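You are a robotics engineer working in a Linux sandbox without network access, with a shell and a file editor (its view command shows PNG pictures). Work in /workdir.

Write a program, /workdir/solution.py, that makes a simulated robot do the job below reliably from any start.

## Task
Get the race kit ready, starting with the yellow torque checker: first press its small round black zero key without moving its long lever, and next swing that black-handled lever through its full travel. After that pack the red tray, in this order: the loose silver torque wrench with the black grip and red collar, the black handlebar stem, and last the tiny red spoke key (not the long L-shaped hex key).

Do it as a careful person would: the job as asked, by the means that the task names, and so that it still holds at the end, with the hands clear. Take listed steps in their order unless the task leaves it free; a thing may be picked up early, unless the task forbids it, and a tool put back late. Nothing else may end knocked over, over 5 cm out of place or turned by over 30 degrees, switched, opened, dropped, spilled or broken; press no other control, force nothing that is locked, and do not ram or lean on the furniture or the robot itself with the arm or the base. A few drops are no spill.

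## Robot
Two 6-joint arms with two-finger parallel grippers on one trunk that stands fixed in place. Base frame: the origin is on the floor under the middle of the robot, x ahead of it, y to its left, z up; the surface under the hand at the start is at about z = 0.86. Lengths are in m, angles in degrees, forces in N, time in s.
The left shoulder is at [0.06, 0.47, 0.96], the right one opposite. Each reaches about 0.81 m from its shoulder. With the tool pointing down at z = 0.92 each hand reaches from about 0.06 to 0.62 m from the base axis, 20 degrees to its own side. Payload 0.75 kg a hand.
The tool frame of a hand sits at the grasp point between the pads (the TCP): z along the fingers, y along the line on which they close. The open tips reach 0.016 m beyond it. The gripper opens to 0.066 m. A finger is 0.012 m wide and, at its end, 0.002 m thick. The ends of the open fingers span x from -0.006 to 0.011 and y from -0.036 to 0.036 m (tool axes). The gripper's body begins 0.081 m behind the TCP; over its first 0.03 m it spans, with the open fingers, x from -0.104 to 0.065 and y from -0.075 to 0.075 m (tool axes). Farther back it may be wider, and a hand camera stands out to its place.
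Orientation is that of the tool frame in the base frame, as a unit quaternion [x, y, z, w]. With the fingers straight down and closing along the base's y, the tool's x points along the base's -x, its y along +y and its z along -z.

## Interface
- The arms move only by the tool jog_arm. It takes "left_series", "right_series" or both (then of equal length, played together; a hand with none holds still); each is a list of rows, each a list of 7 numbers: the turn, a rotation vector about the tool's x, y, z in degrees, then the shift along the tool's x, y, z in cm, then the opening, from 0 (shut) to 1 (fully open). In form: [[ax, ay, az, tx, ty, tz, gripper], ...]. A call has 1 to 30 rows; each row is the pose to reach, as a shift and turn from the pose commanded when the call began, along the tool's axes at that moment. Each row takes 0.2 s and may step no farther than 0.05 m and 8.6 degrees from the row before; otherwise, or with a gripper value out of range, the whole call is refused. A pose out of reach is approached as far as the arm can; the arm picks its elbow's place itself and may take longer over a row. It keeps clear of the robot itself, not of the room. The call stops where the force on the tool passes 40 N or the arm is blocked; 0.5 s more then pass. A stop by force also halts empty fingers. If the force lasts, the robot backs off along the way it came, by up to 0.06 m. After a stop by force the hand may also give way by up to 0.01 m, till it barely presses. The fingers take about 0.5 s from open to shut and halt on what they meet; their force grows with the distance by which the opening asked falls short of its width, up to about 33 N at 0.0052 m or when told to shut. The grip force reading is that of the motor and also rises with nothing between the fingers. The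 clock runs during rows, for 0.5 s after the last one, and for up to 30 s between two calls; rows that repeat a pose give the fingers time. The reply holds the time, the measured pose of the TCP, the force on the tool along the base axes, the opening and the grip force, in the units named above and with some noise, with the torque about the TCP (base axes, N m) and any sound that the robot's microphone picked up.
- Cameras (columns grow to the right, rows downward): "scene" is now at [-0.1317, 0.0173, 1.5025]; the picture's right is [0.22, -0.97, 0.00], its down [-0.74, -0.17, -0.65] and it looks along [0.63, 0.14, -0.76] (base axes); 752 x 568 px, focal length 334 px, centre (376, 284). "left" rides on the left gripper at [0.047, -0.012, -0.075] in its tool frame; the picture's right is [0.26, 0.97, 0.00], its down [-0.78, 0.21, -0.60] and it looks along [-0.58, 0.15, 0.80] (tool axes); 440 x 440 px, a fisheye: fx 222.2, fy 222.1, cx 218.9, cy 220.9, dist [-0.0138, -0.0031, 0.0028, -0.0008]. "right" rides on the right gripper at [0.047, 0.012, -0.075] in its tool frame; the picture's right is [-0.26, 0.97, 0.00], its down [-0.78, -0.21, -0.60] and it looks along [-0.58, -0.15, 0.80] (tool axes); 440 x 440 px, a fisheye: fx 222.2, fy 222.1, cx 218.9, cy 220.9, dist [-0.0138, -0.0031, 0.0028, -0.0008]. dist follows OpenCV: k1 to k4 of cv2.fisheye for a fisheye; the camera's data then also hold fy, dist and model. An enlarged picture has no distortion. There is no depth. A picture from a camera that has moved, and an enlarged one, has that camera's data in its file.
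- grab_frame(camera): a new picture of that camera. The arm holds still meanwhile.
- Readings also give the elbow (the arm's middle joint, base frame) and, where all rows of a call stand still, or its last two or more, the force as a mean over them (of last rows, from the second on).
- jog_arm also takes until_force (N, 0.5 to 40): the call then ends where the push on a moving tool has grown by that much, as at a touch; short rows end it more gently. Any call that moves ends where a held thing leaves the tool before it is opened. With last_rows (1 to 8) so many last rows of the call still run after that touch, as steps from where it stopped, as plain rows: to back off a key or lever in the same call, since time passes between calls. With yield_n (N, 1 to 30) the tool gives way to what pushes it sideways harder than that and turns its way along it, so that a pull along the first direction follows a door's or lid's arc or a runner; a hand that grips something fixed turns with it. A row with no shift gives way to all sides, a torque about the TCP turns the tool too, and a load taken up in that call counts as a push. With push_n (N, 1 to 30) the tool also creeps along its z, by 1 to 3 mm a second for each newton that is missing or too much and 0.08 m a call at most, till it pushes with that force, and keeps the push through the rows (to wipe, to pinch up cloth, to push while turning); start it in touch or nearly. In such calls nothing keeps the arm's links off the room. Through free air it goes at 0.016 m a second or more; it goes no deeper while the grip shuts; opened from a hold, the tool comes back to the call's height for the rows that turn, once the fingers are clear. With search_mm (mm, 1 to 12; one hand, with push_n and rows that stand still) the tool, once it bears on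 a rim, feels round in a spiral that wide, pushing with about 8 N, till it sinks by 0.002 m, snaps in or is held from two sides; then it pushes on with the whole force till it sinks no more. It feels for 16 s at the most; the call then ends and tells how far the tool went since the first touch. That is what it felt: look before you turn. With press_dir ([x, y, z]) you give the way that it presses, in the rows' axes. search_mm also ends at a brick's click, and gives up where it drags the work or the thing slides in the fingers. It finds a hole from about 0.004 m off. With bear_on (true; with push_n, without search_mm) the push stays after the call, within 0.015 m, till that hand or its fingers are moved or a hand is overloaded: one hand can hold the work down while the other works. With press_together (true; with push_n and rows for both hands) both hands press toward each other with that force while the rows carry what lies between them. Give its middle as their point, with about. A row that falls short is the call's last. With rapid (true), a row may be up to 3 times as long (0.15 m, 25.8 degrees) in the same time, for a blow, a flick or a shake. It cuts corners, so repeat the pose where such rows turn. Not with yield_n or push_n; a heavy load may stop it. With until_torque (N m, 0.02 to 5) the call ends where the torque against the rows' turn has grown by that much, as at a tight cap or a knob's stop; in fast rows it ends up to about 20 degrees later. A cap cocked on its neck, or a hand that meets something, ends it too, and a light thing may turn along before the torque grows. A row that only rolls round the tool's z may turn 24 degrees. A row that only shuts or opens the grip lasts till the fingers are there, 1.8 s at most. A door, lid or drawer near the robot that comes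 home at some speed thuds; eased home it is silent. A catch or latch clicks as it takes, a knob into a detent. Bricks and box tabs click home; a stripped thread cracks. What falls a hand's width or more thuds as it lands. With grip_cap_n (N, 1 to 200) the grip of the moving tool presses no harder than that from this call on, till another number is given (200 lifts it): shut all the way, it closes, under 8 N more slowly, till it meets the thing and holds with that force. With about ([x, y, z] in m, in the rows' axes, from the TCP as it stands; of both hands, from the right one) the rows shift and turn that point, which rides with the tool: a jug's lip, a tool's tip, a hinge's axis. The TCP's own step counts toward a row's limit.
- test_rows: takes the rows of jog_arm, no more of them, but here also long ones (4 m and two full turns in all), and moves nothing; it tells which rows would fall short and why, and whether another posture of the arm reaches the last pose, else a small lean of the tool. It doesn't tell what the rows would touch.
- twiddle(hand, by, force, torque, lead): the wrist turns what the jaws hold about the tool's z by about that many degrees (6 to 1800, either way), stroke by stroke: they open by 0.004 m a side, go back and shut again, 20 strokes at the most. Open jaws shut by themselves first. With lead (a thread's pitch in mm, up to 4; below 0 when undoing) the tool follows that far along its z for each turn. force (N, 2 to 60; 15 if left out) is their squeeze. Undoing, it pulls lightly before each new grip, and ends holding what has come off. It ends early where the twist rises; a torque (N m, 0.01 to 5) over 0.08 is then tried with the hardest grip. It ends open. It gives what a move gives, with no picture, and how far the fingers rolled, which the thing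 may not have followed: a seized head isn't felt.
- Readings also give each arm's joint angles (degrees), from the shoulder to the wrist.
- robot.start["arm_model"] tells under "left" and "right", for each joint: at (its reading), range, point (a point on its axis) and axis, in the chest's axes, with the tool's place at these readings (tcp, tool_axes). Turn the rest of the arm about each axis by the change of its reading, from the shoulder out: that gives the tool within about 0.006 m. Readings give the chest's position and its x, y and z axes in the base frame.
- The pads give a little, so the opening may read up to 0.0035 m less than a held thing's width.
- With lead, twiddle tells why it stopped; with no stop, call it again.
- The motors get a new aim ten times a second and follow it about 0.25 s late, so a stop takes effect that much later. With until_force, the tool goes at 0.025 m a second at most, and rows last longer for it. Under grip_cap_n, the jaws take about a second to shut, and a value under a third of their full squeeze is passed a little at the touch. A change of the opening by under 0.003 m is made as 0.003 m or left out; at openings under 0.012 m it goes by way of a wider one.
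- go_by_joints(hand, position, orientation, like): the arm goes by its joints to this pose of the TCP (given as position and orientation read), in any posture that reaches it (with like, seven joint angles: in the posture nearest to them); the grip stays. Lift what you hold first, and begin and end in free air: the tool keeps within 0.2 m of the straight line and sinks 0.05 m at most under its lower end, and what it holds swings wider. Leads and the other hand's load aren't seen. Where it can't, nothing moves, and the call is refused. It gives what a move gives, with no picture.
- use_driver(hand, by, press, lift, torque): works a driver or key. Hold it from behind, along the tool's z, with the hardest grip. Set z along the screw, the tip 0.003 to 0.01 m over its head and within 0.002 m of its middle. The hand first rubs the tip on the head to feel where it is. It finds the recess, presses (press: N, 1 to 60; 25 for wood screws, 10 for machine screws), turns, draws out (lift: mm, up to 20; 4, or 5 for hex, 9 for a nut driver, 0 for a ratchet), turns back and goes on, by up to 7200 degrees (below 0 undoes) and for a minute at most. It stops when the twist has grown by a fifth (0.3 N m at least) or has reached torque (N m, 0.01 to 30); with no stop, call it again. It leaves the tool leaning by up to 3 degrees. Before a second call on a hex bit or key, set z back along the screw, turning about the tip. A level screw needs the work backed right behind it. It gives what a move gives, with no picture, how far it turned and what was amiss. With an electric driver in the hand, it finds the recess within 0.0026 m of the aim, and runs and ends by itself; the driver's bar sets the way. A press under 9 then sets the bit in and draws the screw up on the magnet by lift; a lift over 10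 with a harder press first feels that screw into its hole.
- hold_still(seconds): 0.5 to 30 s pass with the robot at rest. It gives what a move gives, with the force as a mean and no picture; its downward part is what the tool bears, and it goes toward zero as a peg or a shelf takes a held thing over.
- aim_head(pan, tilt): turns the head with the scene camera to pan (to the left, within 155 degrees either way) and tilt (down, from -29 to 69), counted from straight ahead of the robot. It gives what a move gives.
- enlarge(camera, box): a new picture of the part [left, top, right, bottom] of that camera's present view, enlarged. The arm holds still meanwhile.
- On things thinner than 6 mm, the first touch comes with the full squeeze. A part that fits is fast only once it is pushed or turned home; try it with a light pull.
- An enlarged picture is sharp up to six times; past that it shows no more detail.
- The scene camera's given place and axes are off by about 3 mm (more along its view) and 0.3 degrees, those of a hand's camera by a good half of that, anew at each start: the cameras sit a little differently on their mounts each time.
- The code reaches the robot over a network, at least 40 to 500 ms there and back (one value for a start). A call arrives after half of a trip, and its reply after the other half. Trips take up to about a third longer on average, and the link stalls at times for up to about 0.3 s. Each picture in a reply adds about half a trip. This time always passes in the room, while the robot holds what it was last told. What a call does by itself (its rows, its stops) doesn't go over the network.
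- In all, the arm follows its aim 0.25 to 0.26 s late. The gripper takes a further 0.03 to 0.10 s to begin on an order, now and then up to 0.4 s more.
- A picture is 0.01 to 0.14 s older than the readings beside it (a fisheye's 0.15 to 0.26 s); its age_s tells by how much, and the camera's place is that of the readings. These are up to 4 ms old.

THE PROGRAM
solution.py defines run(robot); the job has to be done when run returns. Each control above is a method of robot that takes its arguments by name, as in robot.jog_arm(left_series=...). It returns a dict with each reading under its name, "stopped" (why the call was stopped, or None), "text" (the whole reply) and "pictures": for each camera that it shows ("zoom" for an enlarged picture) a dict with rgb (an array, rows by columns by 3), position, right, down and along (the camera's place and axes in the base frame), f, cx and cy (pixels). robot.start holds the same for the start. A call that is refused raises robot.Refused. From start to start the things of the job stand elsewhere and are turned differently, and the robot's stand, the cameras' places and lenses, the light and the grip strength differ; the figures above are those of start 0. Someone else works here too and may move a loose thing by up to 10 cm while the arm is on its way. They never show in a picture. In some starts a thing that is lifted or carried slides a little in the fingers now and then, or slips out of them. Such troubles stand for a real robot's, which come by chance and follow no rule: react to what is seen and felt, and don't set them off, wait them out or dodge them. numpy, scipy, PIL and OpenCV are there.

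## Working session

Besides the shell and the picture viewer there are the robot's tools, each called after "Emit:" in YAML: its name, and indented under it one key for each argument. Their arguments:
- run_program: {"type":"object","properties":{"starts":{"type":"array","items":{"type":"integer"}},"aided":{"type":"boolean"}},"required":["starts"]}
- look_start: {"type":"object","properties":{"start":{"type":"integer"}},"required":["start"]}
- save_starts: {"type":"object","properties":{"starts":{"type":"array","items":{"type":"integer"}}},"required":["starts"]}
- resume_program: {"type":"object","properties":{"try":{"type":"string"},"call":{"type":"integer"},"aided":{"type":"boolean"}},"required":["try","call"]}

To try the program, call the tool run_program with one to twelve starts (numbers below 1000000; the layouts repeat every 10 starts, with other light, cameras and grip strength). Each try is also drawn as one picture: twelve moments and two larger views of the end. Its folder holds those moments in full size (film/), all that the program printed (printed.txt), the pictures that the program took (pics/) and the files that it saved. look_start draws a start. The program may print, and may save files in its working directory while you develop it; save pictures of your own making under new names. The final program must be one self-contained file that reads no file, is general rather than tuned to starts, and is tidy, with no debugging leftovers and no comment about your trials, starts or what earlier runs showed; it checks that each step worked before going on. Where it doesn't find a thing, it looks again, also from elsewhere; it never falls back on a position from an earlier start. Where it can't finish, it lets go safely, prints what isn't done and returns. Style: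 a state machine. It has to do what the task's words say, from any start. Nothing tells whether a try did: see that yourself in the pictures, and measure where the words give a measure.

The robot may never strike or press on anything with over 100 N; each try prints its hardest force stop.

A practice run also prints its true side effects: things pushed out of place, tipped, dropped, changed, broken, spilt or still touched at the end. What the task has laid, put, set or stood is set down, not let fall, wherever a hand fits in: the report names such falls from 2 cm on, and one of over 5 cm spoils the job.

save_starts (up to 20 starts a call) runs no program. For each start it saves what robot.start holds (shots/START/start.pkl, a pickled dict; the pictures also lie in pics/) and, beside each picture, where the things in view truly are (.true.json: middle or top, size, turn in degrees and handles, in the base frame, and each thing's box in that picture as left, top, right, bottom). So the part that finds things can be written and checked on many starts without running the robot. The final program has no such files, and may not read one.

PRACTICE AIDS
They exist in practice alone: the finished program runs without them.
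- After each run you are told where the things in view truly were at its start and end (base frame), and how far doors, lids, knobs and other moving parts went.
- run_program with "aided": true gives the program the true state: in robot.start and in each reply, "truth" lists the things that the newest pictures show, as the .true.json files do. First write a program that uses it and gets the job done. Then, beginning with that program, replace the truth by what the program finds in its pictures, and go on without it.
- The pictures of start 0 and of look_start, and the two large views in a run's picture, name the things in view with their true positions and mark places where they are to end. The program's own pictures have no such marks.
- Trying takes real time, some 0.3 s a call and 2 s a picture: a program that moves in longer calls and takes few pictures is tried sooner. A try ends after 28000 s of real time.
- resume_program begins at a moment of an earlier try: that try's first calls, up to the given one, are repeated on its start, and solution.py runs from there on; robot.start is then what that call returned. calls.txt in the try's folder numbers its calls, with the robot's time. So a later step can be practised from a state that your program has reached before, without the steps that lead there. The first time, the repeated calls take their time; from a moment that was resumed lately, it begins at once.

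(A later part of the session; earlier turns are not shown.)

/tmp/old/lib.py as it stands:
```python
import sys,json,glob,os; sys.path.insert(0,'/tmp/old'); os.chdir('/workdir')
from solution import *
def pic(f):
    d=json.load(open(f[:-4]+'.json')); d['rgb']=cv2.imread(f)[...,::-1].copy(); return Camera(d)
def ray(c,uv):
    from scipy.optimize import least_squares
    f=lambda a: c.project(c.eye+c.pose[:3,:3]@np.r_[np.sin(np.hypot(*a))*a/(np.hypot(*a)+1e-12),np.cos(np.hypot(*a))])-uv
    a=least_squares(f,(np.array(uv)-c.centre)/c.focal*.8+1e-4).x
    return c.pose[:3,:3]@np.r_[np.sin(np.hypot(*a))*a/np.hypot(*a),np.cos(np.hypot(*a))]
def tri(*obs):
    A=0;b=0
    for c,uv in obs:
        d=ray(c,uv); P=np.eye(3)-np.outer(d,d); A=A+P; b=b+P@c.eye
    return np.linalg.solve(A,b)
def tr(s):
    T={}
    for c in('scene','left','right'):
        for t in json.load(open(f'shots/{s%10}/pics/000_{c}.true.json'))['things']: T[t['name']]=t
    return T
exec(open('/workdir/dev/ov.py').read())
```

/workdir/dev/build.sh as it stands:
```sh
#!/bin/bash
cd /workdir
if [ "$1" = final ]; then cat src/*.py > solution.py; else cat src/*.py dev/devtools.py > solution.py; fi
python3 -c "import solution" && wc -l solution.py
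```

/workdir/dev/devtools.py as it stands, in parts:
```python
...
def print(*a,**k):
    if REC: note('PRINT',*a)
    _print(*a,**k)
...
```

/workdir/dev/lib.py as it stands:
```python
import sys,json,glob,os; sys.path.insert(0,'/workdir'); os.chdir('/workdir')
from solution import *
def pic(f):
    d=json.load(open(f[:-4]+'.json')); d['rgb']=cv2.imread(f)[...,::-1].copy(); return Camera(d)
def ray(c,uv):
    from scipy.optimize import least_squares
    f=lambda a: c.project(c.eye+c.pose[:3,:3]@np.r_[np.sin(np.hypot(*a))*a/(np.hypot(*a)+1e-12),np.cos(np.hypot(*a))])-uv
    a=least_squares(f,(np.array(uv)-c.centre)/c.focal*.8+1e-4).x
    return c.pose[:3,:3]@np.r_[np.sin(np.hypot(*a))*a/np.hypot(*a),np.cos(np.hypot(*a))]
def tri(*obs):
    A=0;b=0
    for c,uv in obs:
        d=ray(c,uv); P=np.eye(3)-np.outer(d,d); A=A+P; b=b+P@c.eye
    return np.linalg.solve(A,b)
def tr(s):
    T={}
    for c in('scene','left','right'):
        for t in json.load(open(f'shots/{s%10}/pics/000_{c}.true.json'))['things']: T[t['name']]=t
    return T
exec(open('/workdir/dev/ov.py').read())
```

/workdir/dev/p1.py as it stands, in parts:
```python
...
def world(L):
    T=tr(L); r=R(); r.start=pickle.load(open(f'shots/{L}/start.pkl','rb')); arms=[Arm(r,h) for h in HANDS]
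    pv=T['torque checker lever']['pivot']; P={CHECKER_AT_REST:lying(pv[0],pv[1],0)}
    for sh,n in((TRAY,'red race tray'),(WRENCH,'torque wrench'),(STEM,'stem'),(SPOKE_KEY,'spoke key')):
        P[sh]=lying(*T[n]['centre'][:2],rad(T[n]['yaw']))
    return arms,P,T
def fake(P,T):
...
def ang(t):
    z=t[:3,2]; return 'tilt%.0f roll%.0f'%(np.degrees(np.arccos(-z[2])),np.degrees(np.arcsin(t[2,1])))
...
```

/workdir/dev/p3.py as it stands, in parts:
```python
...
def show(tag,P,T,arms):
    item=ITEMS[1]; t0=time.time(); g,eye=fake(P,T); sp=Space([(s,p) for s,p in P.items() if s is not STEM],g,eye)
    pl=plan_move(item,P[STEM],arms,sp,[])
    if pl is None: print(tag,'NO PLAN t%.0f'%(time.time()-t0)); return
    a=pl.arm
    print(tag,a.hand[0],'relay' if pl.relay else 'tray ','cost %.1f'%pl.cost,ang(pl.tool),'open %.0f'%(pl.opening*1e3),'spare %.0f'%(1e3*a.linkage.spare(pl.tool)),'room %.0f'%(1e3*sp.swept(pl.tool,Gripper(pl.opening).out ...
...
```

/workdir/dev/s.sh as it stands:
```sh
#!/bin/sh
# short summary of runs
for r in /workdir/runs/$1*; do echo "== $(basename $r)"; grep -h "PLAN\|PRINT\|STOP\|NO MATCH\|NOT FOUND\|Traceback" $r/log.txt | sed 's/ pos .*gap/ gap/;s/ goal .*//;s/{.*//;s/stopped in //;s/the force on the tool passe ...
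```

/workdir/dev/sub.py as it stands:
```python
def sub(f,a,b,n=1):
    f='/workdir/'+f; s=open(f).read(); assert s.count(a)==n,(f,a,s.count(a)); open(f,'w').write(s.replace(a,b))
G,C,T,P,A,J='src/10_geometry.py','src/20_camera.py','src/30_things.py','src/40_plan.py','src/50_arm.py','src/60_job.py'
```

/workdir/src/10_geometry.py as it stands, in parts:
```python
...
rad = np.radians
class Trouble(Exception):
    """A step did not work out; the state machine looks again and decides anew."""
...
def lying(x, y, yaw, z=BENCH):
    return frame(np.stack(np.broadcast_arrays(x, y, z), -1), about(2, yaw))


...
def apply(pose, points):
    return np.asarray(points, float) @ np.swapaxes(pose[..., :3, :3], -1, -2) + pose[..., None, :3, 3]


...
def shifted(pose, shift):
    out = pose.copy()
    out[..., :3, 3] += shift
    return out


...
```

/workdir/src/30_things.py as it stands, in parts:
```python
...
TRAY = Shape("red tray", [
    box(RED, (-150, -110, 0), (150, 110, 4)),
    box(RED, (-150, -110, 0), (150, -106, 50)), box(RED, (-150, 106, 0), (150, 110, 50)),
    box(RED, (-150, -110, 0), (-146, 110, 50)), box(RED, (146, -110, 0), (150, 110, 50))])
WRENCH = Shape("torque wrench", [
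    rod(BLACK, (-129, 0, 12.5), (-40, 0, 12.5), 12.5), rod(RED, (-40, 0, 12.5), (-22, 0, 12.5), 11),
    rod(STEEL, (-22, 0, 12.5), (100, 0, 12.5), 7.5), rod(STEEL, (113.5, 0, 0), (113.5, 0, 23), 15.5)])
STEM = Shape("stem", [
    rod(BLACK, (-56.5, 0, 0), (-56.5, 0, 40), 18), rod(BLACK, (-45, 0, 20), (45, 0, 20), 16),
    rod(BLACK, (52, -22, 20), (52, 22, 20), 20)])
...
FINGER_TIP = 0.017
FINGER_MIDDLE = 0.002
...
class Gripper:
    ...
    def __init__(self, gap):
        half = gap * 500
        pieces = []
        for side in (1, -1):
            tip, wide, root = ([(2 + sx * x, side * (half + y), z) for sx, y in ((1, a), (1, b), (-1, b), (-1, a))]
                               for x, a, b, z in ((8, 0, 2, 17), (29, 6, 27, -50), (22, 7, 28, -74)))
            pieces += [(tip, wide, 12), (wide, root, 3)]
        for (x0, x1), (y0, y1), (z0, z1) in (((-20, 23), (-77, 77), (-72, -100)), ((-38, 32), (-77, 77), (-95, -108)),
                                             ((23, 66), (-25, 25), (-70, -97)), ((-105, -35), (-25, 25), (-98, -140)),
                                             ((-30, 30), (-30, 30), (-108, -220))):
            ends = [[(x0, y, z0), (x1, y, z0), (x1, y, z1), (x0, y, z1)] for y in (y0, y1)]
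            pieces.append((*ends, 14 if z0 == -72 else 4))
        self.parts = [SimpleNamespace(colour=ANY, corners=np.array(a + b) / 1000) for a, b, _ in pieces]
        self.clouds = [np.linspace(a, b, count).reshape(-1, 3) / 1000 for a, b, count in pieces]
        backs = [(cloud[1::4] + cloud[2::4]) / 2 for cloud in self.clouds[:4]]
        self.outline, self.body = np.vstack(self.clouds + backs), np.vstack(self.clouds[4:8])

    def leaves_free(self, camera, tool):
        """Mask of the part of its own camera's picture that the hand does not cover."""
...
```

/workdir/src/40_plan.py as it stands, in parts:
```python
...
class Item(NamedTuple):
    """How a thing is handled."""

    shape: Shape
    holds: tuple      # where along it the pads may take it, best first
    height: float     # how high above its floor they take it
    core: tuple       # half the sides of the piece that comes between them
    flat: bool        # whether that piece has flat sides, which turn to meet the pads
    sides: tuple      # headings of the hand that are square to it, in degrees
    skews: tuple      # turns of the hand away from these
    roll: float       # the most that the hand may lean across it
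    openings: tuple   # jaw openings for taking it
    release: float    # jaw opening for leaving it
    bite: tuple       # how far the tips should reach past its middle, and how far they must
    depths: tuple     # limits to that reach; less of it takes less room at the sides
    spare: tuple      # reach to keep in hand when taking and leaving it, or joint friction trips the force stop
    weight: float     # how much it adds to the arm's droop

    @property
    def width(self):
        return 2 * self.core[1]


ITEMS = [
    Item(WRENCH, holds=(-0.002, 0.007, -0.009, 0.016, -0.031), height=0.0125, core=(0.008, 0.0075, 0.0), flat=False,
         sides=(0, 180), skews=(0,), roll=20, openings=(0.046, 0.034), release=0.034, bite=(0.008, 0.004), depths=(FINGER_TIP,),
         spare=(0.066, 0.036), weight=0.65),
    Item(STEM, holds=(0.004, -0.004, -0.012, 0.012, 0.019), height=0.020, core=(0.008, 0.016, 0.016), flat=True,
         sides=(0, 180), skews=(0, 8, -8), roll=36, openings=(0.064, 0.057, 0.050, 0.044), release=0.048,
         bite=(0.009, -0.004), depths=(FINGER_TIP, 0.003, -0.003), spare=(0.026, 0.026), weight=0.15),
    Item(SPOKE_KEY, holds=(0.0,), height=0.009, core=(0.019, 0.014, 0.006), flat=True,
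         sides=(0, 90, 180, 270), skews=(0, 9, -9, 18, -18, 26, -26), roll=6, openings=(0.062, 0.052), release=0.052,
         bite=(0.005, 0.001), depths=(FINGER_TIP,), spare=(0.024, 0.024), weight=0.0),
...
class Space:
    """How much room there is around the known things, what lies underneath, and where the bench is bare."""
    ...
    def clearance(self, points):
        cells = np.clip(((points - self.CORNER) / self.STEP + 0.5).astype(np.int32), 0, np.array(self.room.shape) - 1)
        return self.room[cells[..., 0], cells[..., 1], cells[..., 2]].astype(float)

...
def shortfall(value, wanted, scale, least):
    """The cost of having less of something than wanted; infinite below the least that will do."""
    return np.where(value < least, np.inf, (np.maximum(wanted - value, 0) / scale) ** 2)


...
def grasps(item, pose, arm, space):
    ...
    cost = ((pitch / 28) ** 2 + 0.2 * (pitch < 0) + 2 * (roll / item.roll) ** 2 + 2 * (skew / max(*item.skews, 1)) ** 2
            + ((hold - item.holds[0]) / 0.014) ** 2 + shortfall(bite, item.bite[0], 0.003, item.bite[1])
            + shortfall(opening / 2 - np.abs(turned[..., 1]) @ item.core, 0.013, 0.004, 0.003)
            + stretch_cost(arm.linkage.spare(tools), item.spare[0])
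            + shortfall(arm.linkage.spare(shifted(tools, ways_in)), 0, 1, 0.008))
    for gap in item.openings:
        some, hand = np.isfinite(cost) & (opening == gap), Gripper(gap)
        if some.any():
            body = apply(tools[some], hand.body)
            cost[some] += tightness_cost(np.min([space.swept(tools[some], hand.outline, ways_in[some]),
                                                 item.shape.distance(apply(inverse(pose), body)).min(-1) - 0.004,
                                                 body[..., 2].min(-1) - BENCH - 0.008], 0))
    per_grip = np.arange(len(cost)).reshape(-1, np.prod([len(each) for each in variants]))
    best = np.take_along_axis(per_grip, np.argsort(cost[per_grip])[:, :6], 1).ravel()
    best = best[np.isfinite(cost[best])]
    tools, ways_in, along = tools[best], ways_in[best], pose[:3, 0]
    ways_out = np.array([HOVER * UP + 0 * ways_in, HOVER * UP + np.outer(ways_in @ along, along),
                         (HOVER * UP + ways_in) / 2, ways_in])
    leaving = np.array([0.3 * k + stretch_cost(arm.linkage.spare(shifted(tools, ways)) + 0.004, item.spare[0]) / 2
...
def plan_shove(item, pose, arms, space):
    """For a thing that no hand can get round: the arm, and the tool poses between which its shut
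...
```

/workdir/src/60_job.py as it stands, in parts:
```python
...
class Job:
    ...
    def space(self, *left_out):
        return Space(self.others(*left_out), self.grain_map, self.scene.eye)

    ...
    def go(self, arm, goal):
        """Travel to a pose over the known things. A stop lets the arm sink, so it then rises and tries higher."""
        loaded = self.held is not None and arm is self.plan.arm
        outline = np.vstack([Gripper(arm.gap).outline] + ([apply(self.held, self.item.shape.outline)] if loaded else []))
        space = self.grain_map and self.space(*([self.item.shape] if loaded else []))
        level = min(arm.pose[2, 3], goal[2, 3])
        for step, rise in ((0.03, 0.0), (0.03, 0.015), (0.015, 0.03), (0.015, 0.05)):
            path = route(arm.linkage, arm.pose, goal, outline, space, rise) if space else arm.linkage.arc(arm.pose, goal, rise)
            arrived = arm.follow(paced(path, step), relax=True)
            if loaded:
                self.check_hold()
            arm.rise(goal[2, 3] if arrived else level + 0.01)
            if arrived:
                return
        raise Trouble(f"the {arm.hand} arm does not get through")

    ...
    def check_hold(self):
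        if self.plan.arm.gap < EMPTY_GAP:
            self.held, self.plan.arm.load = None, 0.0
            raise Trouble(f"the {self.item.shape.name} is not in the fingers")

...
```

```bash
cd /workdir/dev; cp -r ../src src_ctx6; python3 - <<'E'
from sub import *
sub(P,"""    openings: tuple   # jaw openings for taking it
""","""    openings: tuple   # jaw openings for taking it
    widest: float     # the widest that the jaws stay when they hold it alone
""")
sub(P,"""sides=(0, 180), skews=(0,), roll=20, openings=(0.046, 0.034), release=0.034, bite=(0.008, 0.004), depths=(FINGER_TIP,),
         spare=(0.066, 0.036), weight=0.65),""","""sides=(0, 180), skews=(0,), roll=20, openings=(0.046, 0.034), widest=0.024, release=0.034,
         bite=(0.008, 0.004), depths=(FINGER_TIP,), spare=(0.066, 0.036), weight=0.65),""")
sub(P,"openings=(0.064, 0.057, 0.050, 0.044), release=0.048,","openings=(0.064, 0.057, 0.050, 0.044), widest=0.038, release=0.048,")
sub(P,"openings=(0.062, 0.052), release=0.052,","openings=(0.062, 0.052), widest=0.048, release=0.052,")
sub(P,"""            body = apply(tools[some], hand.body)
""","""            body = apply(tools[some], hand.body)
            cost[some] += shortfall(space.clearance(apply(tools[some], hand.between)).min(-1), 0, 1, 0.001)
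""")
sub(T,"""        self.outline, self.body = np.vstack(self.clouds + backs), np.vstack(self.clouds[4:8])
""","""        self.outline, self.body = np.vstack(self.clouds + backs), np.vstack(self.clouds[4:8])
        self.between = np.linspace([FINGER_MIDDLE, -gap / 2, FINGER_TIP], [FINGER_MIDDLE, gap / 2, FINGER_TIP], 28)
""")
sub(J,"""        self.check_hold()
        self.held = shifted(""","""        self.check_hold()
        if arm.gap > self.item.widest:
            raise Trouble(f"there is more than the {shape.name} in the fingers")
        self.held = shifted(""")
E
cat p3.py; cd ..; dev/build.sh
```

```text
from p1 import *
def show(tag,P,T,arms):
    item=ITEMS[1]; t0=time.time(); g,eye=fake(P,T); sp=Space([(s,p) for s,p in P.items() if s is not STEM],g,eye)
    pl=plan_move(item,P[STEM],arms,sp,[])
    if pl is None: print(tag,'NO PLAN t%.0f'%(time.time()-t0)); return
    a=pl.arm
    print(tag,a.hand[0],'relay' if pl.relay else 'tray ','cost %.1f'%pl.cost,ang(pl.tool),'open %.0f'%(pl.opening*1e3),'spare %.0f'%(1e3*a.linkage.spare(pl.tool)),'room %.0f'%(1e3*sp.swept(pl.tool,Gripper(pl.opening).outline,pl.way_in)),'tcp',(pl.grip[:3,3]*1e3).round(),'t%.0f'%(time.time()-t0))
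if __name__=='__main__':
  for L in (1,2,3,8):
    arms,P,T=world(L); P[WRENCH]=P[TRAY]@lying(0,.05,0,.004); show(L,P,T,arms)
  arms,P,T=world(4); P[WRENCH]=P[TRAY]@lying(0,.05,0,.004)
  for x,y,w in((.494,.06,-1),(.473,.05,8),(.45,.06,0),(.47,.066,0),(.5,.045,0),(.44,.055,-10),(.51,.068,3)):
    P[STEM]=lying(x,y,rad(w)); show((x,y,w),P,T,arms)
1869 solution.py
```

```bash
cd /workdir/dev; cat p1.py | head -30; cat > p5.py <<'E'
from p3 import *
arms,P,T=world(2); P[WRENCH]=P[TRAY]@lying(0,.05,0,.004); print(P[TRAY][:3,3])
for x,y,w in((.537,.074,1),(.5,.073,0),(.45,.073,0),(.40,.073,0),(.33,.073,0),(.45,.066,0),(.45,.06,0)):
    P[STEM]=lying(x,y,rad(w)); show((x,y,w),P,T,arms)
    g,eye=fake(P,T); sp=Space([(s,p) for s,p in P.items() if s is not STEM],g,eye)
    try: a,s,e=plan_shove(ITEMS[1],P[STEM],arms,sp); print('    shove',a.hand,ang(s),(s[:3,3]*1e3).round(),(e[:3,3]*1e3).round())
    except Trouble as t: print('   ',t)
E
timeout 550 python3 p5.py
```

```text
from lib import *
import pickle,time
class R: pass
def world(L):
    T=tr(L); r=R(); r.start=pickle.load(open(f'shots/{L}/start.pkl','rb')); arms=[Arm(r,h) for h in HANDS]
    pv=T['torque checker lever']['pivot']; P={CHECKER_AT_REST:lying(pv[0],pv[1],0)}
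    for sh,n in((TRAY,'red race tray'),(WRENCH,'torque wrench'),(STEM,'stem'),(SPOKE_KEY,'spoke key')):
        P[sh]=lying(*T[n]['centre'][:2],rad(T[n]['yaw']))
    return arms,P,T
def fake(P,T):
    g=R(); g.points=grid_points(); c=np.array(T['microfibre cloth']['centre']); pv=P[CHECKER_AT_REST][:3,3]
    g.cloth=(np.abs(g.points[...,:2]-c[:2])<.076).all(-1)
    g.bare=(g.points[...,0]>pv[0]-.325)&(g.points[...,0]<pv[0]+.1)&(np.abs(g.points[...,1]-pv[1]+.35)>.01)
    eye=np.array([-.128,0,1.505]); b=g.bare.astype(np.uint8)
    for sh,p in P.items():
        for part in sh.parts:
            rays=apply(p,part.corners)-eye; flat=eye+rays*(BENCH-eye[2])/rays[:,2:]
            cv2.fillConvexPoly(b,cv2.convexHull(np.stack(cells_of(flat)[::-1],-1).astype(np.int32)),0)
    g.bare=b>0; g.front=pv[0]-.325; return g,eye
def ang(t):
    z=t[:3,2]; return 'tilt%.0f roll%.0f'%(np.degrees(np.arccos(-z[2])),np.degrees(np.arcsin(t[2,1])))
if __name__=='__main__':
  for L in map(int,sys.argv[1:]):
    arms,P,T=world(L)
    for i,item in enumerate(ITEMS):
        for k in range(3):
            t0=time.time(); g,eye=fake(P,T); sp=Space([(s,p) for s,p in P.items() if s is not item.shape],g,eye)
            pl=plan_move(item,P[item.shape],arms,sp,[])
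            if pl is None: print(L,item.shape.name,'NO PLAN'); break
            a=pl.arm; put=pl.goal@pl.grip
[0.4 0.2 0.9]
(0.537, 0.074, 1) NO PLAN t5
    shove left tilt42 roll0 [429.  70. 894.] [521.  71. 894.]
(0.5, 0.073, 0) NO PLAN t7
    shove left tilt36 roll0 [393.  71. 895.] [515.  71. 895.]
(0.45, 0.073, 0) NO PLAN t8
    shove left tilt25 roll8 [347.  69. 896.] [409.  69. 896.]
(0.4, 0.073, 0) NO PLAN t10
    shove left tilt20 roll16 [300.  68. 896.] [362.  68. 896.]
(0.33, 0.073, 0) NO PLAN t14
    shove left tilt17 roll16 [232.  68. 896.] [294.  68. 896.]
(0.45, 0.066, 0) r relay cost 43.0 tilt28 roll-28 open 50 spare 26 room 3 tcp [-7.  0. 40.] t7
    shove left tilt30 roll0 [542.  66. 896.] [420.  66. 896.]
(0.45, 0.06, 0) r relay cost 21.9 tilt32 roll28 open 50 spare 47 room 5 tcp [ 2.  0. 34.] t11
    shove left tilt25 roll-8 [543.  62. 896.] [421.  62. 896.]
```

Emit:
run_program:
  starts: [100,101,102,103,104,105,106,107,108,109]

```text
start 100: the program ran to its end; ended at 518 s after 341 calls; force stops 0; side effects: none; picture: runs/019_start100/film.png
truly, at the start (base frame, m): torque checker zero key middle [0.48, -0.078, 0.925], slid to -0.0 (shut 0.0, open 0.004); torque checker lever middle [0.535, -0.168, 0.945], turned to 0.0 degrees (shut 0.0, open 30.0); torque wrench middle [0.384, -0.199, 0.875], turned 151.0 degrees; race tray top [0.36, 0.2, 0.864], turned 0.0 degrees; stem middle [0.561, 0.118, 0.88], turned 102.0 degrees; spoke key middle [0.394, -0.062, 0.867], turned -134.0 degrees; microfibre cloth middle [0.308, -0.043, 0.861], its own corners [[0.235, 0.036, 0.861], [0.231, -0.111, 0.863], [0.378, -0.119, 0.861], [0.382, 0.028, 0.863]], 100% lying open; red race tray middle [0.36, 0.2, 0.885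], turned 0.0 degrees
truly, at the end (base frame, m): torque checker zero key middle [0.48, -0.078, 0.925], slid to -0.0 (shut 0.0, open 0.004); torque checker lever middle [0.535, -0.168, 0.945], turned to 0.1 degrees (shut 0.0, open 30.0); torque wrench middle [0.362, 0.244, 0.88], turned -180.0 degrees; race tray top [0.361, 0.199, 0.864], turned 0.0 degrees; stem middle [0.377, 0.182, 0.885], turned 0.0 degrees; spoke key middle [0.268, 0.166, 0.871], turned -89.0 degrees; red race tray middle [0.361, 0.199, 0.885], turned 0.0 degrees; brake pad middle [0.55, 0.46, 0.862], turned -90.0 degrees; clamped wheel middle [0.5, -0.76, 1.27], turned to 0.0 degrees (shut 0.0, open 360.0); hex key middle [0.571, 0.315, 0.869], turned -80.0 degrees
truly, parts that move: torque checker zero key slides from 0 (shut) to 4 (open) mm: -0 at the start, -0 to 4 on the way, -0 at the end; torque checker lever turns from 0 (shut) to 30 (open) degrees: 0 at the start, 0 to 30 on the way, 0.1 at the end; clamped wheel turns from 0 (shut) to 360 (open) degrees: 0 at the start, 0 to 0 on the way, 0 at the end; chains drawer slides from 0 (shut) to 470 (open) mm: 0 at the start, 0 to 0 on the way, 0 at the end; scale tare key slides from 0 (shut) to 4 (open) mm: -0 at the start, -0 to -0 on the way, -0 at the end; cassettes drawer slides from 0 (shut) to 470 (open) mm: 0 at the start, 0 to 0 on the way, 0 at the end; thickness gauge plunger slides from 0 (shut) to 45 (open) mm: -0 at the start, -0 to -0 on the way, -0 at the end
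grasp: the torque wrench is not in the fingers
The race kit is ready.

start 101: the program ran to its end; ended at 542 s after 319 calls; force stops 0; side effects: none; picture: runs/019_start101/film.png
truly, at the start (base frame, m): torque checker zero key middle [0.48, -0.078, 0.925], slid to -0.0 (shut 0.0, open 0.004); torque checker lever middle [0.535, -0.168, 0.945], turned to 0.0 degrees (shut 0.0, open 30.0); torque wrench middle [0.327, -0.153, 0.876], turned 102.0 degrees; race tray top [0.36, 0.2, 0.864], turned 0.0 degrees; stem middle [0.535, 0.059, 0.88], turned 0.0 degrees; spoke key middle [0.405, -0.187, 0.866], turned 45.0 degrees; microfibre cloth middle [0.308, -0.043, 0.861], its own corners [[0.235, 0.036, 0.861], [0.231, -0.111, 0.863], [0.378, -0.119, 0.861], [0.382, 0.028, 0.863]], 100% lying open; brake pad middle [0.55, 0.46, 0.862], turned -90.0 degrees; red race tray middle [0.36, 0.2, 0.885], turned 0.0 degrees; hex key middle [0.571, 0.315, 0.869], turned -80.0 degrees; brake pad middle [0.6, 0.51, 0.862], turned -60.0 degrees
truly, at the end (base frame, m): torque checker zero key middle [0.48, -0.078, 0.925], slid to -0.0 (shut 0.0, open 0.004); torque checker lever middle [0.535, -0.168, 0.945], turned to 0.1 degrees (shut 0.0, open 30.0); torque wrench middle [0.361, 0.258, 0.88], turned -4.0 degrees; race tray top [0.36, 0.21, 0.864], turned -1.0 degrees; stem middle [0.405, 0.194, 0.885], turned -15.0 degrees; spoke key middle [0.284, 0.195, 0.871], turned 61.0 degrees; red race tray middle [0.36, 0.21, 0.885], turned -1.0 degrees; clamped wheel middle [0.5, -0.76, 1.27], turned to 0.0 degrees (shut 0.0, open 360.0); brake pad middle [0.55, 0.46, 0.862], turned -90.0 degrees; hex key middle [0.571, 0.315, 0.869], turned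 -80.0 degrees
truly, parts that move: torque checker zero key slides from 0 (shut) to 4 (open) mm: -0 at the start, -0 to 4 on the way, -0 at the end; torque checker lever turns from 0 (shut) to 30 (open) degrees: 0 at the start, 0 to 30 on the way, 0.1 at the end; clamped wheel turns from 0 (shut) to 360 (open) degrees: 0 at the start, 0 to 0 on the way, 0 at the end; chains drawer slides from 0 (shut) to 470 (open) mm: 0 at the start, 0 to 0 on the way, 0 at the end; cassettes drawer slides from 0 (shut) to 470 (open) mm: 0 at the start, 0 to 0 on the way, 0 at the end; thickness gauge plunger slides from 0 (shut) to 45 (open) mm: -0 at the start, -0 to -0 on the way, -0 at the end
The race kit is ready.

start 102: the program ran to its end; ended at 428 s after 313 calls; force stops 0; side effects: rag build was pushed out of place; picture: runs/019_start102/film.png
truly, at the start (base frame, m): torque checker zero key middle [0.53, -0.078, 0.925], slid to -0.0 (shut 0.0, open 0.004); torque checker lever middle [0.585, -0.168, 0.945], turned to 0.0 degrees (shut 0.0, open 30.0); torque wrench middle [0.332, -0.183, 0.876], turned -83.0 degrees; race tray top [0.41, 0.2, 0.864], turned 0.0 degrees; stem middle [0.585, 0.059, 0.88], turned 0.0 degrees; spoke key middle [0.518, -0.169, 0.866], turned -57.0 degrees; red race tray middle [0.41, 0.2, 0.885], turned 0.0 degrees; microfibre cloth middle [0.358, -0.043, 0.861], its own corners [[0.285, 0.036, 0.861], [0.281, -0.111, 0.863], [0.428, -0.119, 0.861], [0.432, 0.028, 0.863]], 100% lying open
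truly, at the end (base frame, m): torque checker zero key middle [0.53, -0.078, 0.925], slid to -0.0 (shut 0.0, open 0.004); torque checker lever middle [0.585, -0.168, 0.945], turned to 0.1 degrees (shut 0.0, open 30.0); torque wrench middle [0.413, 0.247, 0.88], turned 0.0 degrees; race tray top [0.411, 0.2, 0.864], turned 0.0 degrees; stem middle [0.458, 0.183, 0.885], turned 0.0 degrees; spoke key middle [0.333, 0.163, 0.872], turned -14.0 degrees; red race tray middle [0.411, 0.2, 0.885], turned 0.0 degrees; clamped wheel middle [0.55, -0.76, 1.27], turned to 0.0 degrees (shut 0.0, open 360.0)
truly, parts that move: torque checker zero key slides from 0 (shut) to 4 (open) mm: -0 at the start, -0 to 4 on the way, -0 at the end; torque checker lever turns from 0 (shut) to 30 (open) degrees: 0 at the start, 0 to 30 on the way, 0.1 at the end; clamped wheel turns from 0 (shut) to 360 (open) degrees: 0 at the start, 0 to 0 on the way, 0 at the end; chains drawer slides from 0 (shut) to 470 (open) mm: 0 at the start, 0 to 0 on the way, 0 at the end; cassettes drawer slides from 0 (shut) to 470 (open) mm: 0 at the start, 0 to 0 on the way, 0 at the end; thickness gauge plunger slides from 0 (shut) to 45 (open) mm: -0 at the start, -0 to -0 on the way, -0 at the end; chainrings drawer slides from 0 (shut) to 470 (open) mm: 0 at the start, 0 to 0 on the way, 0 at the end
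The race kit is ready.

start 103: the program ran to its end; ended at 438 s after 309 calls; force stops 0; side effects: none; picture: runs/019_start103/film.png
truly, at the start (base frame, m): torque checker zero key middle [0.48, -0.078, 0.925], slid to -0.0 (shut 0.0, open 0.004); torque checker lever middle [0.535, -0.168, 0.945], turned to 0.0 degrees (shut 0.0, open 30.0); torque wrench middle [0.284, -0.177, 0.876], turned 108.0 degrees; race tray top [0.36, 0.2, 0.864], turned 0.0 degrees; stem middle [0.535, 0.059, 0.88], turned 0.0 degrees; spoke key middle [0.472, -0.147, 0.866], turned -94.0 degrees; microfibre cloth middle [0.308, -0.043, 0.861], its own corners [[0.235, 0.036, 0.861], [0.231, -0.111, 0.864], [0.378, -0.119, 0.861], [0.382, 0.028, 0.863]], 100% lying open; brake pad middle [0.55, 0.46, 0.862], turned -90.0 degrees; red race tray middle [0.36, 0.2, 0.885], turned 0.0 degrees; hex key middle [0.571, 0.315, 0.869], turned -80.0 degrees; brake pad middle [0.6, 0.51, 0.862], turned -60.0 degrees
truly, at the end (base frame, m): torque checker zero key middle [0.48, -0.078, 0.925], slid to -0.0 (shut 0.0, open 0.004); torque checker lever middle [0.535, -0.168, 0.945], turned to 0.0 degrees (shut 0.0, open 30.0); torque wrench middle [0.37, 0.252, 0.88], turned 180.0 degrees; race tray top [0.36, 0.203, 0.864], turned -1.0 degrees; stem middle [0.407, 0.187, 0.885], turned -1.0 degrees; spoke key middle [0.279, 0.138, 0.871], turned -91.0 degrees; red race tray middle [0.36, 0.203, 0.885], turned -1.0 degrees; clamped wheel middle [0.5, -0.76, 1.27], turned to 0.0 degrees (shut 0.0, open 360.0); brake pad middle [0.55, 0.46, 0.862], turned -90.0 degrees; hex key middle [0.571, 0.315, 0.869], turned -80.0 degrees
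truly, parts that move: torque checker zero key slides from 0 (shut) to 4 (open) mm: -0 at the start, -0 to 4 on the way, -0 at the end; torque checker lever turns from 0 (shut) to 30 (open) degrees: 0 at the start, 0 to 30 on the way, 0 at the end; clamped wheel turns from 0 (shut) to 360 (open) degrees: 0 at the start, 0 to 0 on the way, 0 at the end; chains drawer slides from 0 (shut) to 470 (open) mm: 0 at the start, 0 to 0 on the way, 0 at the end; scale tare key slides from 0 (shut) to 4 (open) mm: -0 at the start, -0 to -0 on the way, -0 at the end; cassettes drawer slides from 0 (shut) to 470 (open) mm: 0 at the start, 0 to 0 on the way, 0 at the end; thickness gauge plunger slides from 0 (shut) to 45 (open) mm: -0 at the start, -0 to -0 on the way, -0 at the end
The race kit is ready.

start 104: the program ran to its end; ended at 1006 s after 556 calls; force stops 0; side effects: none; picture: runs/019_start104/film.png
truly, at the start (base frame, m): torque checker zero key middle [0.48, -0.078, 0.925], slid to -0.0 (shut 0.0, open 0.004); torque checker lever middle [0.535, -0.168, 0.945], turned to 0.0 degrees (shut 0.0, open 30.0); torque wrench middle [0.3, -0.241, 0.876], turned 90.0 degrees; race tray top [0.36, 0.2, 0.864], turned 0.0 degrees; stem middle [0.535, 0.059, 0.88], turned 0.0 degrees; spoke key middle [0.4, -0.1, 0.867], turned 0.0 degrees; microfibre cloth middle [0.308, -0.043, 0.861], its own corners [[0.235, 0.036, 0.861], [0.231, -0.111, 0.863], [0.378, -0.119, 0.861], [0.382, 0.028, 0.863]], 100% lying open; red race tray middle [0.36, 0.2, 0.885], turned 0.0 degrees
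truly, at the end (base frame, m): torque checker zero key middle [0.48, -0.078, 0.925], slid to -0.0 (shut 0.0, open 0.004); torque checker lever middle [0.535, -0.168, 0.945], turned to 0.1 degrees (shut 0.0, open 30.0); torque wrench middle [0.365, 0.237, 0.88], turned 177.0 degrees; race tray top [0.362, 0.199, 0.864], turned 0.0 degrees; stem middle [0.406, 0.166, 0.885], turned 2.0 degrees; spoke key middle [0.351, -0.011, 0.866], turned 30.0 degrees; red race tray middle [0.362, 0.199, 0.885], turned 0.0 degrees; brake pad middle [0.55, 0.46, 0.862], turned -90.0 degrees; clamped wheel middle [0.5, -0.76, 1.27], turned to 0.0 degrees (shut 0.0, open 360.0); hex key middle [0.571, 0.315, 0.869], turned -80.0 degrees
truly, parts that move: torque checker zero key slides from 0 (shut) to 4 (open) mm: -0 at the start, -0 to 4 on the way, -0 at the end; torque checker lever turns from 0 (shut) to 30 (open) degrees: 0 at the start, 0 to 30 on the way, 0.1 at the end; clamped wheel turns from 0 (shut) to 360 (open) degrees: 0 at the start, 0 to 0 on the way, 0 at the end; chains drawer slides from 0 (shut) to 470 (open) mm: 0 at the start, 0 to 0 on the way, 0 at the end; scale tare key slides from 0 (shut) to 4 (open) mm: -0 at the start, -0 to -0 on the way, -0 at the end; thickness gauge plunger slides from 0 (shut) to 45 (open) mm: -0 at the start, -0 to -0 on the way, -0 at the end; cassettes drawer slides from 0 (shut) to 470 (open) mm: 0 at the start, 0 to 0 on the way, 0 at the end
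grasp: the spoke key is not in the fingers
approach: the spoke key is not to be seen
approach: the spoke key is not to be seen
approach: the spoke key is not to be seen
approach: the spoke key is not to be seen
approach: the spoke key is not to be seen
approach: the spoke key is not to be seen
approach: the spoke key is not to be seen
approach: the spoke key is not to be seen
approach: the spoke key is not to be seen
Not done: pack the spoke key

start 105: the program ran to its end; ended at 436 s after 305 calls; force stops 0; side effects: none; picture: runs/019_start105/film.png
truly, at the start (base frame, m): torque checker zero key middle [0.48, -0.078, 0.925], slid to -0.0 (shut 0.0, open 0.004); torque checker lever middle [0.535, -0.168, 0.945], turned to 0.0 degrees (shut 0.0, open 30.0); torque wrench middle [0.368, -0.279, 0.875], turned -160.0 degrees; race tray top [0.328, 0.208, 0.864], turned 91.0 degrees; stem middle [0.535, 0.059, 0.88], turned 0.0 degrees; spoke key middle [0.373, -0.127, 0.867], turned 168.0 degrees; microfibre cloth middle [0.308, -0.043, 0.861], its own corners [[0.235, 0.036, 0.861], [0.231, -0.111, 0.863], [0.378, -0.119, 0.861], [0.382, 0.028, 0.863]], 100% lying open; red race tray middle [0.328, 0.208, 0.885], turned 91.0 degrees; brake pad middle [0.55, 0.46, 0.862], turned -90.0 degrees; hex key middle [0.571, 0.315, 0.869], turned -80.0 degrees; brake pad middle [0.6, 0.51, 0.862], turned -60.0 degrees
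truly, at the end (base frame, m): torque checker zero key middle [0.48, -0.078, 0.925], slid to -0.0 (shut 0.0, open 0.004); torque checker lever middle [0.535, -0.168, 0.945], turned to 0.1 degrees (shut 0.0, open 30.0); torque wrench middle [0.366, 0.209, 0.88], turned -91.0 degrees; race tray top [0.329, 0.209, 0.864], turned 91.0 degrees; stem middle [0.299, 0.257, 0.885], turned -74.0 degrees; spoke key middle [0.303, 0.108, 0.871], turned -162.0 degrees; red race tray middle [0.329, 0.209, 0.885], turned 91.0 degrees; clamped wheel middle [0.5, -0.76, 1.27], turned to 0.0 degrees (shut 0.0, open 360.0); brake pad middle [0.55, 0.46, 0.862], turned -90.0 degrees; hex key middle [0.571, 0.315, 0.869], turned -80.0 degrees
truly, parts that move: torque checker zero key slides from 0 (shut) to 4 (open) mm: -0 at the start, -0 to 4 on the way, -0 at the end; torque checker lever turns from 0 (shut) to 30 (open) degrees: 0 at the start, 0 to 30 on the way, 0.1 at the end; clamped wheel turns from 0 (shut) to 360 (open) degrees: 0 at the start, 0 to 0 on the way, 0 at the end; chains drawer slides from 0 (shut) to 470 (open) mm: 0 at the start, 0 to 0 on the way, 0 at the end; cassettes drawer slides from 0 (shut) to 470 (open) mm: 0 at the start, 0 to 0 on the way, 0 at the end; thickness gauge plunger slides from 0 (shut) to 45 (open) mm: -0 at the start, -0 to -0 on the way, -0 at the end
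The race kit is ready.

start 106: the program ran to its end; ended at 442 s after 273 calls; force stops 0; side effects: none; picture: runs/019_start106/film.png
truly, at the start (base frame, m): torque checker zero key middle [0.48, -0.078, 0.925], slid to -0.0 (shut 0.0, open 0.004); torque checker lever middle [0.535, -0.168, 0.945], turned to 0.0 degrees (shut 0.0, open 30.0); torque wrench middle [0.375, -0.178, 0.875], turned -173.0 degrees; race tray top [0.36, 0.2, 0.864], turned 0.0 degrees; stem middle [0.535, 0.059, 0.88], turned 0.0 degrees; spoke key middle [0.397, 0.005, 0.867], turned -125.0 degrees; red race tray middle [0.36, 0.2, 0.885], turned 0.0 degrees; microfibre cloth middle [0.308, -0.043, 0.861], its own corners [[0.235, 0.036, 0.861], [0.231, -0.111, 0.863], [0.378, -0.119, 0.861], [0.382, 0.028, 0.863]], 100% lying open
truly, at the end (base frame, m): torque checker zero key middle [0.48, -0.078, 0.925], slid to -0.0 (shut 0.0, open 0.004); torque checker lever middle [0.535, -0.168, 0.945], turned to 0.1 degrees (shut 0.0, open 30.0); torque wrench middle [0.365, 0.245, 0.88], turned -179.0 degrees; race tray top [0.361, 0.201, 0.864], turned 1.0 degrees; stem middle [0.409, 0.183, 0.885], turned 1.0 degrees; spoke key middle [0.284, 0.166, 0.871], turned -103.0 degrees; red race tray middle [0.361, 0.201, 0.885], turned 1.0 degrees; clamped wheel middle [0.5, -0.76, 1.27], turned to 0.0 degrees (shut 0.0, open 360.0); brake pad middle [0.55, 0.46, 0.862], turned -90.0 degrees; hex key middle [0.571, 0.315, 0.869], turned -80.0 degrees
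truly, parts that move: torque checker zero key slides from 0 (shut) to 4 (open) mm: -0 at the start, -0 to 4 on the way, -0 at the end; torque checker lever turns from 0 (shut) to 30 (open) degrees: 0 at the start, 0 to 30 on the way, 0.1 at the end; clamped wheel turns from 0 (shut) to 360 (open) degrees: 0 at the start, 0 to 0 on the way, 0 at the end; chains drawer slides from 0 (shut) to 470 (open) mm: 0 at the start, 0 to 0 on the way, 0 at the end; scale tare key slides from 0 (shut) to 4 (open) mm: -0 at the start, -0 to -0 on the way, -0 at the end; cassettes drawer slides from 0 (shut) to 470 (open) mm: 0 at the start, 0 to 0 on the way, 0 at the end; thickness gauge plunger slides from 0 (shut) to 45 (open) mm: -0 at the start, -0 to -0 on the way, -0 at the end
The race kit is ready.

start 107: the program ran to its end; ended at 485 s after 308 calls; force stops 0; side effects: none; picture: runs/019_start107/film.png
truly, at the start (base frame, m): torque checker zero key middle [0.48, -0.078, 0.925], slid to -0.0 (shut 0.0, open 0.004); torque checker lever middle [0.535, -0.168, 0.945], turned to 0.0 degrees (shut 0.0, open 30.0); torque wrench middle [0.39, -0.259, 0.875], turned -176.0 degrees; race tray top [0.36, 0.2, 0.864], turned 0.0 degrees; stem middle [0.535, 0.059, 0.88], turned 0.0 degrees; spoke key middle [0.412, -0.194, 0.866], turned 28.0 degrees; microfibre cloth middle [0.308, -0.043, 0.861], its own corners [[0.235, 0.036, 0.861], [0.231, -0.111, 0.863], [0.378, -0.119, 0.861], [0.382, 0.028, 0.863]], 100% lying open; brake pad middle [0.55, 0.46, 0.862], turned -90.0 degrees; red race tray middle [0.36, 0.2, 0.885], turned 0.0 degrees; hex key middle [0.571, 0.315, 0.869], turned -80.0 degrees; brake pad middle [0.6, 0.51, 0.862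], turned -60.0 degrees
truly, at the end (base frame, m): torque checker zero key middle [0.48, -0.078, 0.925], slid to -0.0 (shut 0.0, open 0.004); torque checker lever middle [0.535, -0.168, 0.945], turned to 0.1 degrees (shut 0.0, open 30.0); torque wrench middle [0.36, 0.248, 0.88], turned 179.0 degrees; race tray top [0.355, 0.202, 0.864], turned -1.0 degrees; stem middle [0.398, 0.183, 0.885], turned -1.0 degrees; spoke key middle [0.275, 0.158, 0.871], turned 59.0 degrees; red race tray middle [0.355, 0.202, 0.885], turned -1.0 degrees; clamped wheel middle [0.5, -0.76, 1.27], turned to 0.0 degrees (shut 0.0, open 360.0); brake pad middle [0.55, 0.46, 0.862], turned -90.0 degrees; hex key middle [0.571, 0.315, 0.869], turned -80.0 degrees
truly, parts that move: torque checker zero key slides from 0 (shut) to 4 (open) mm: -0 at the start, -0 to 4 on the way, -0 at the end; torque checker lever turns from 0 (shut) to 30 (open) degrees: 0 at the start, 0 to 30 on the way, 0.1 at the end; clamped wheel turns from 0 (shut) to 360 (open) degrees: 0 at the start, 0 to 0 on the way, 0 at the end; chains drawer slides from 0 (shut) to 470 (open) mm: 0 at the start, 0 to 0 on the way, 0 at the end; scale tare key slides from 0 (shut) to 4 (open) mm: -0 at the start, -0 to -0 on the way, -0 at the end; thickness gauge plunger slides from 0 (shut) to 45 (open) mm: -0 at the start, -0 to -0 on the way, -0 at the end; cassettes drawer slides from 0 (shut) to 470 (open) mm: 0 at the start, 0 to 0 on the way, 0 at the end
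The race kit is ready.

start 108: the program ran to its end; ended at 579 s after 384 calls; force stops 1, the hardest at 42 N; side effects: none; picture: runs/019_start108/film.png
truly, at the start (base frame, m): torque checker zero key middle [0.53, -0.128, 0.925], slid to -0.0 (shut 0.0, open 0.004); torque checker lever middle [0.585, -0.218, 0.945], turned to 0.0 degrees (shut 0.0, open 30.0); torque wrench middle [0.342, -0.248, 0.876], turned 100.0 degrees; race tray top [0.382, 0.146, 0.864], turned 92.0 degrees; stem middle [0.595, 0.059, 0.88], turned 120.0 degrees; spoke key middle [0.532, -0.229, 0.866], turned -40.0 degrees; microfibre cloth middle [0.358, -0.093, 0.861], its own corners [[0.285, -0.014, 0.861], [0.281, -0.161, 0.864], [0.428, -0.169, 0.861], [0.432, -0.022, 0.863]], 100% lying open; brake pad middle [0.6, 0.41, 0.862], turned -90.0 degrees; red race tray middle [0.382, 0.146, 0.885], turned 92.0 degrees
truly, at the end (base frame, m): torque checker zero key middle [0.53, -0.128, 0.925], slid to -0.0 (shut 0.0, open 0.004); torque checker lever middle [0.585, -0.218, 0.945], turned to 0.0 degrees (shut 0.0, open 30.0); torque wrench middle [0.379, 0.146, 0.88], turned -90.0 degrees; race tray top [0.383, 0.152, 0.864], turned 92.0 degrees; stem middle [0.431, 0.102, 0.885], turned 91.0 degrees; spoke key middle [0.322, 0.085, 0.871], turned -58.0 degrees
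truly, parts that move: torque checker zero key slides from 0 (shut) to 4 (open) mm: -0 at the start, -0 to 4 on the way, -0 at the end; torque checker lever turns from 0 (shut) to 30 (open) degrees: 0 at the start, 0 to 30 on the way, 0 at the end; chains drawer slides from 0 (shut) to 470 (open) mm: 0 at the start, 0 to 0 on the way, 0 at the end; cassettes drawer slides from 0 (shut) to 470 (open) mm: 0 at the start, 0 to 0 on the way, 0 at the end; chainrings drawer slides from 0 (shut) to 470 (open) mm: 0 at the start, 0 to 0 on the way, 0 at the end; thickness gauge plunger slides from 0 (shut) to 45 (open) mm: -0 at the start, -0 to -0 on the way, -0 at the end
grasp: the torque wrench is not in the fingers
The race kit is ready.

start 109: the program ran to its end; ended at 530 s after 309 calls; force stops 0; side effects: none; picture: runs/019_start109/film.png
truly, at the start (base frame, m): torque checker zero key middle [0.48, -0.078, 0.925], slid to -0.0 (shut 0.0, open 0.004); torque checker lever middle [0.535, -0.168, 0.945], turned to 0.0 degrees (shut 0.0, open 30.0); torque wrench middle [0.375, -0.237, 0.876], turned 105.0 degrees; race tray top [0.347, 0.241, 0.864], turned 4.0 degrees; stem middle [0.526, 0.077, 0.88], turned 176.0 degrees; spoke key middle [0.453, -0.142, 0.866], turned -95.0 degrees; microfibre cloth middle [0.308, -0.043, 0.861], its own corners [[0.235, 0.036, 0.861], [0.231, -0.111, 0.863], [0.378, -0.119, 0.861], [0.382, 0.028, 0.863]], 100% lying open; red race tray middle [0.347, 0.241, 0.885], turned 4.0 degrees; brake pad middle [0.55, 0.46, 0.862], turned -90.0 degrees; hex key middle [0.571, 0.315, 0.869], turned -80.0 degrees; brake pad middle [0.6, 0.51, 0.862], turned -60.0 degrees
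truly, at the end (base frame, m): torque checker zero key middle [0.48, -0.078, 0.925], slid to -0.0 (shut 0.0, open 0.004); torque checker lever middle [0.535, -0.168, 0.945], turned to 0.1 degrees (shut 0.0, open 30.0); torque wrench middle [0.351, 0.271, 0.88], turned -179.0 degrees; race tray top [0.349, 0.24, 0.864], turned 4.0 degrees; stem middle [0.402, 0.214, 0.885], turned -176.0 degrees; spoke key middle [0.275, 0.172, 0.871], turned -85.0 degrees; red race tray middle [0.349, 0.24, 0.885], turned 4.0 degrees; brake pad middle [0.55, 0.46, 0.862], turned -90.0 degrees; clamped wheel middle [0.5, -0.76, 1.27], turned to 0.0 degrees (shut 0.0, open 360.0); hex key middle [0.571, 0.315, 0.869], turned -80.0 degrees
truly, parts that move: torque checker zero key slides from 0 (shut) to 4 (open) mm: -0 at the start, -0 to 4 on the way, -0 at the end; torque checker lever turns from 0 (shut) to 30 (open) degrees: 0 at the start, 0 to 30 on the way, 0.1 at the end; clamped wheel turns from 0 (shut) to 360 (open) degrees: 0 at the start, 0 to 0 on the way, 0 at the end; chains drawer slides from 0 (shut) to 470 (open) mm: 0 at the start, 0 to 0 on the way, 0 at the end; cassettes drawer slides from 0 (shut) to 470 (open) mm: 0 at the start, 0 to 0 on the way, 0 at the end; thickness gauge plunger slides from 0 (shut) to 45 (open) mm: -0 at the start, -0 to -0 on the way, -0 at the end
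The race kit is ready.
```

```bash
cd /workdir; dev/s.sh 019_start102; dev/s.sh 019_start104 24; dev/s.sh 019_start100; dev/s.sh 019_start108
```

```text
== 019_start102
#86 PLAN wrench right relay cost 7.3 tilt9 roll-4 open 46 spare 219/190 -> 81/58 room 45
#131 PLAN wrench left tray cost 4.2 tilt28 roll0 open 46 spare 92/72 -> 260/230 room 31
#178 PLAN stem left tray cost 21.5 tilt34 roll28 open 57 spare 23/26 -> 142/116 room 6
#226 PLAN spoke key right relay cost 4.4 tilt16 roll0 open 62 spare 101/79 -> 69/48 room 15
#269 PLAN spoke key left tray cost 1.6 tilt12 roll0 open 62 spare 51/30 -> 215/186 room 27
#291 look NO MATCH shift [0. 0. 0.] [0. 0. 0.]
#295 look NO MATCH shift [0. 0. 0.] [0. 0. 0.]
PRINT The race kit is ready.
== 019_start104
#88 PLAN wrench right relay cost 6.8 tilt0 roll0 open 46 spare 254/222 -> 97/74 room 45
#133 PLAN wrench left tray cost 3.8 tilt28 roll0 open 46 spare 89/105 -> 286/254 room 29
#156 look NO MATCH shift [0. 0. 0.] [0. 0. 0.]
#180 PLAN stem left tray cost 11.6 tilt25 roll-16 open 57 spare 41/40 -> 165/139 room 5
#191 look NO MATCH shift [0. 0. 0.] [0. 0. 0.]
#202 look NO MATCH shift [0. 0. 0.] [0. 0. 0.]
#206 look NO MATCH shift [0. 0. 0.] [0. 0. 0.]
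#225 PLAN spoke key right relay cost 4.1 tilt12 roll0 open 62 spare 116/93 -> 74/52 room 12
#270 PLAN spoke key left tray cost 1.0 tilt8 roll0 open 62 spare 61/40 -> 247/215 room 27
PRINT grasp: the spoke key is not in the fingers
#297 NOT FOUND spoke key best 0.52
#300 NOT FOUND spoke key best 0.00
#303 NOT FOUND spoke key best 0.00
#306 NOT FOUND spoke key best 0.65
#309 NOT FOUND spoke key best 0.36
#313 NOT FOUND spoke key best 0.09
#316 NOT FOUND spoke key best 0.50
#319 NOT FOUND spoke key best 0.46
#322 NOT FOUND spoke key best 0.38
PRINT approach: the spoke key is not to be seen
#326 NOT FOUND spoke key best 0.52
#329 NOT FOUND spoke key best 0.00
#332 NOT FOUND spoke key best 0.00
#335 NOT FOUND spoke key best 0.60
== 019_start100
#88 PLAN wrench right relay cost 6.4 tilt0 roll0 open 46 spare 166/140 -> 92/70 room 44
#133 PLAN wrench left tray cost 3.2 tilt24 roll0 open 46 spare 97/76 -> 271/240 room 28
#153 t245 grasp/move l n7 gap 0.0 spare 82 STOP row 5 (left hand): the held thing left the tool
PRINT grasp: the wrench is not in the fingers
#160 PLAN wrench left tray cost 5.6 tilt20 roll0 open 46 spare 95/74 -> 269/237 room 37
#206 PLAN stem left tray cost 12.1 tilt35 roll16 open 50 spare 29/39 -> 75/55 room 5
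#228 look NO MATCH shift [0. 0. 0.] [0. 0. 0.]
#252 PLAN spoke key right relay cost 7.3 tilt12 roll0 open 62 spare 99/77 -> 78/56 room 8
#276 look NO MATCH shift [0. 0. 0.] [0. 0. 0.]
#297 PLAN spoke key left tray cost 1.0 tilt8 roll0 open 62 spare 67/45 -> 232/200 room 25
PRINT The race kit is ready.
== 019_start108
#69 t116 swing_lever/draw r n4 gap 22.7 spare 258 STOP row 3 (right hand):  42 N 
#84 PLAN wrench right tray cost 7.6 tilt40 roll0 open 46 spare 276/252 -> 54/39 room 36
#102 t169 grasp/move r n7 gap 0.0 spare 258 STOP row 7 (right hand): the held thing left the tool
PRINT grasp: the wrench is not in the fingers
#109 PLAN wrench right tray cost 7.8 tilt40 roll0 open 46 spare 147/130 -> 60/44 room 44
#158 PLAN stem left tray cost 7.3 tilt30 roll12 open 64 spare 26/44 -> 135/112 room 11
#202 PLAN spoke key right relay cost 6.8 tilt12 roll1 open 62 spare 86/64 -> 106/82 room 12
#245 PLAN spoke key right relay cost 6.6 tilt0 roll0 open 62 spare 83/61 -> 120/96 room 31
#289 PLAN spoke key right relay cost 5.8 tilt0 roll0 open 62 spare 121/97 -> 81/58 room 45
#338 PLAN spoke key left tray cost 5.1 tilt20 roll0 open 62 spare 26/28 -> 111/88 room 21
PRINT The race kit is ready.
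```

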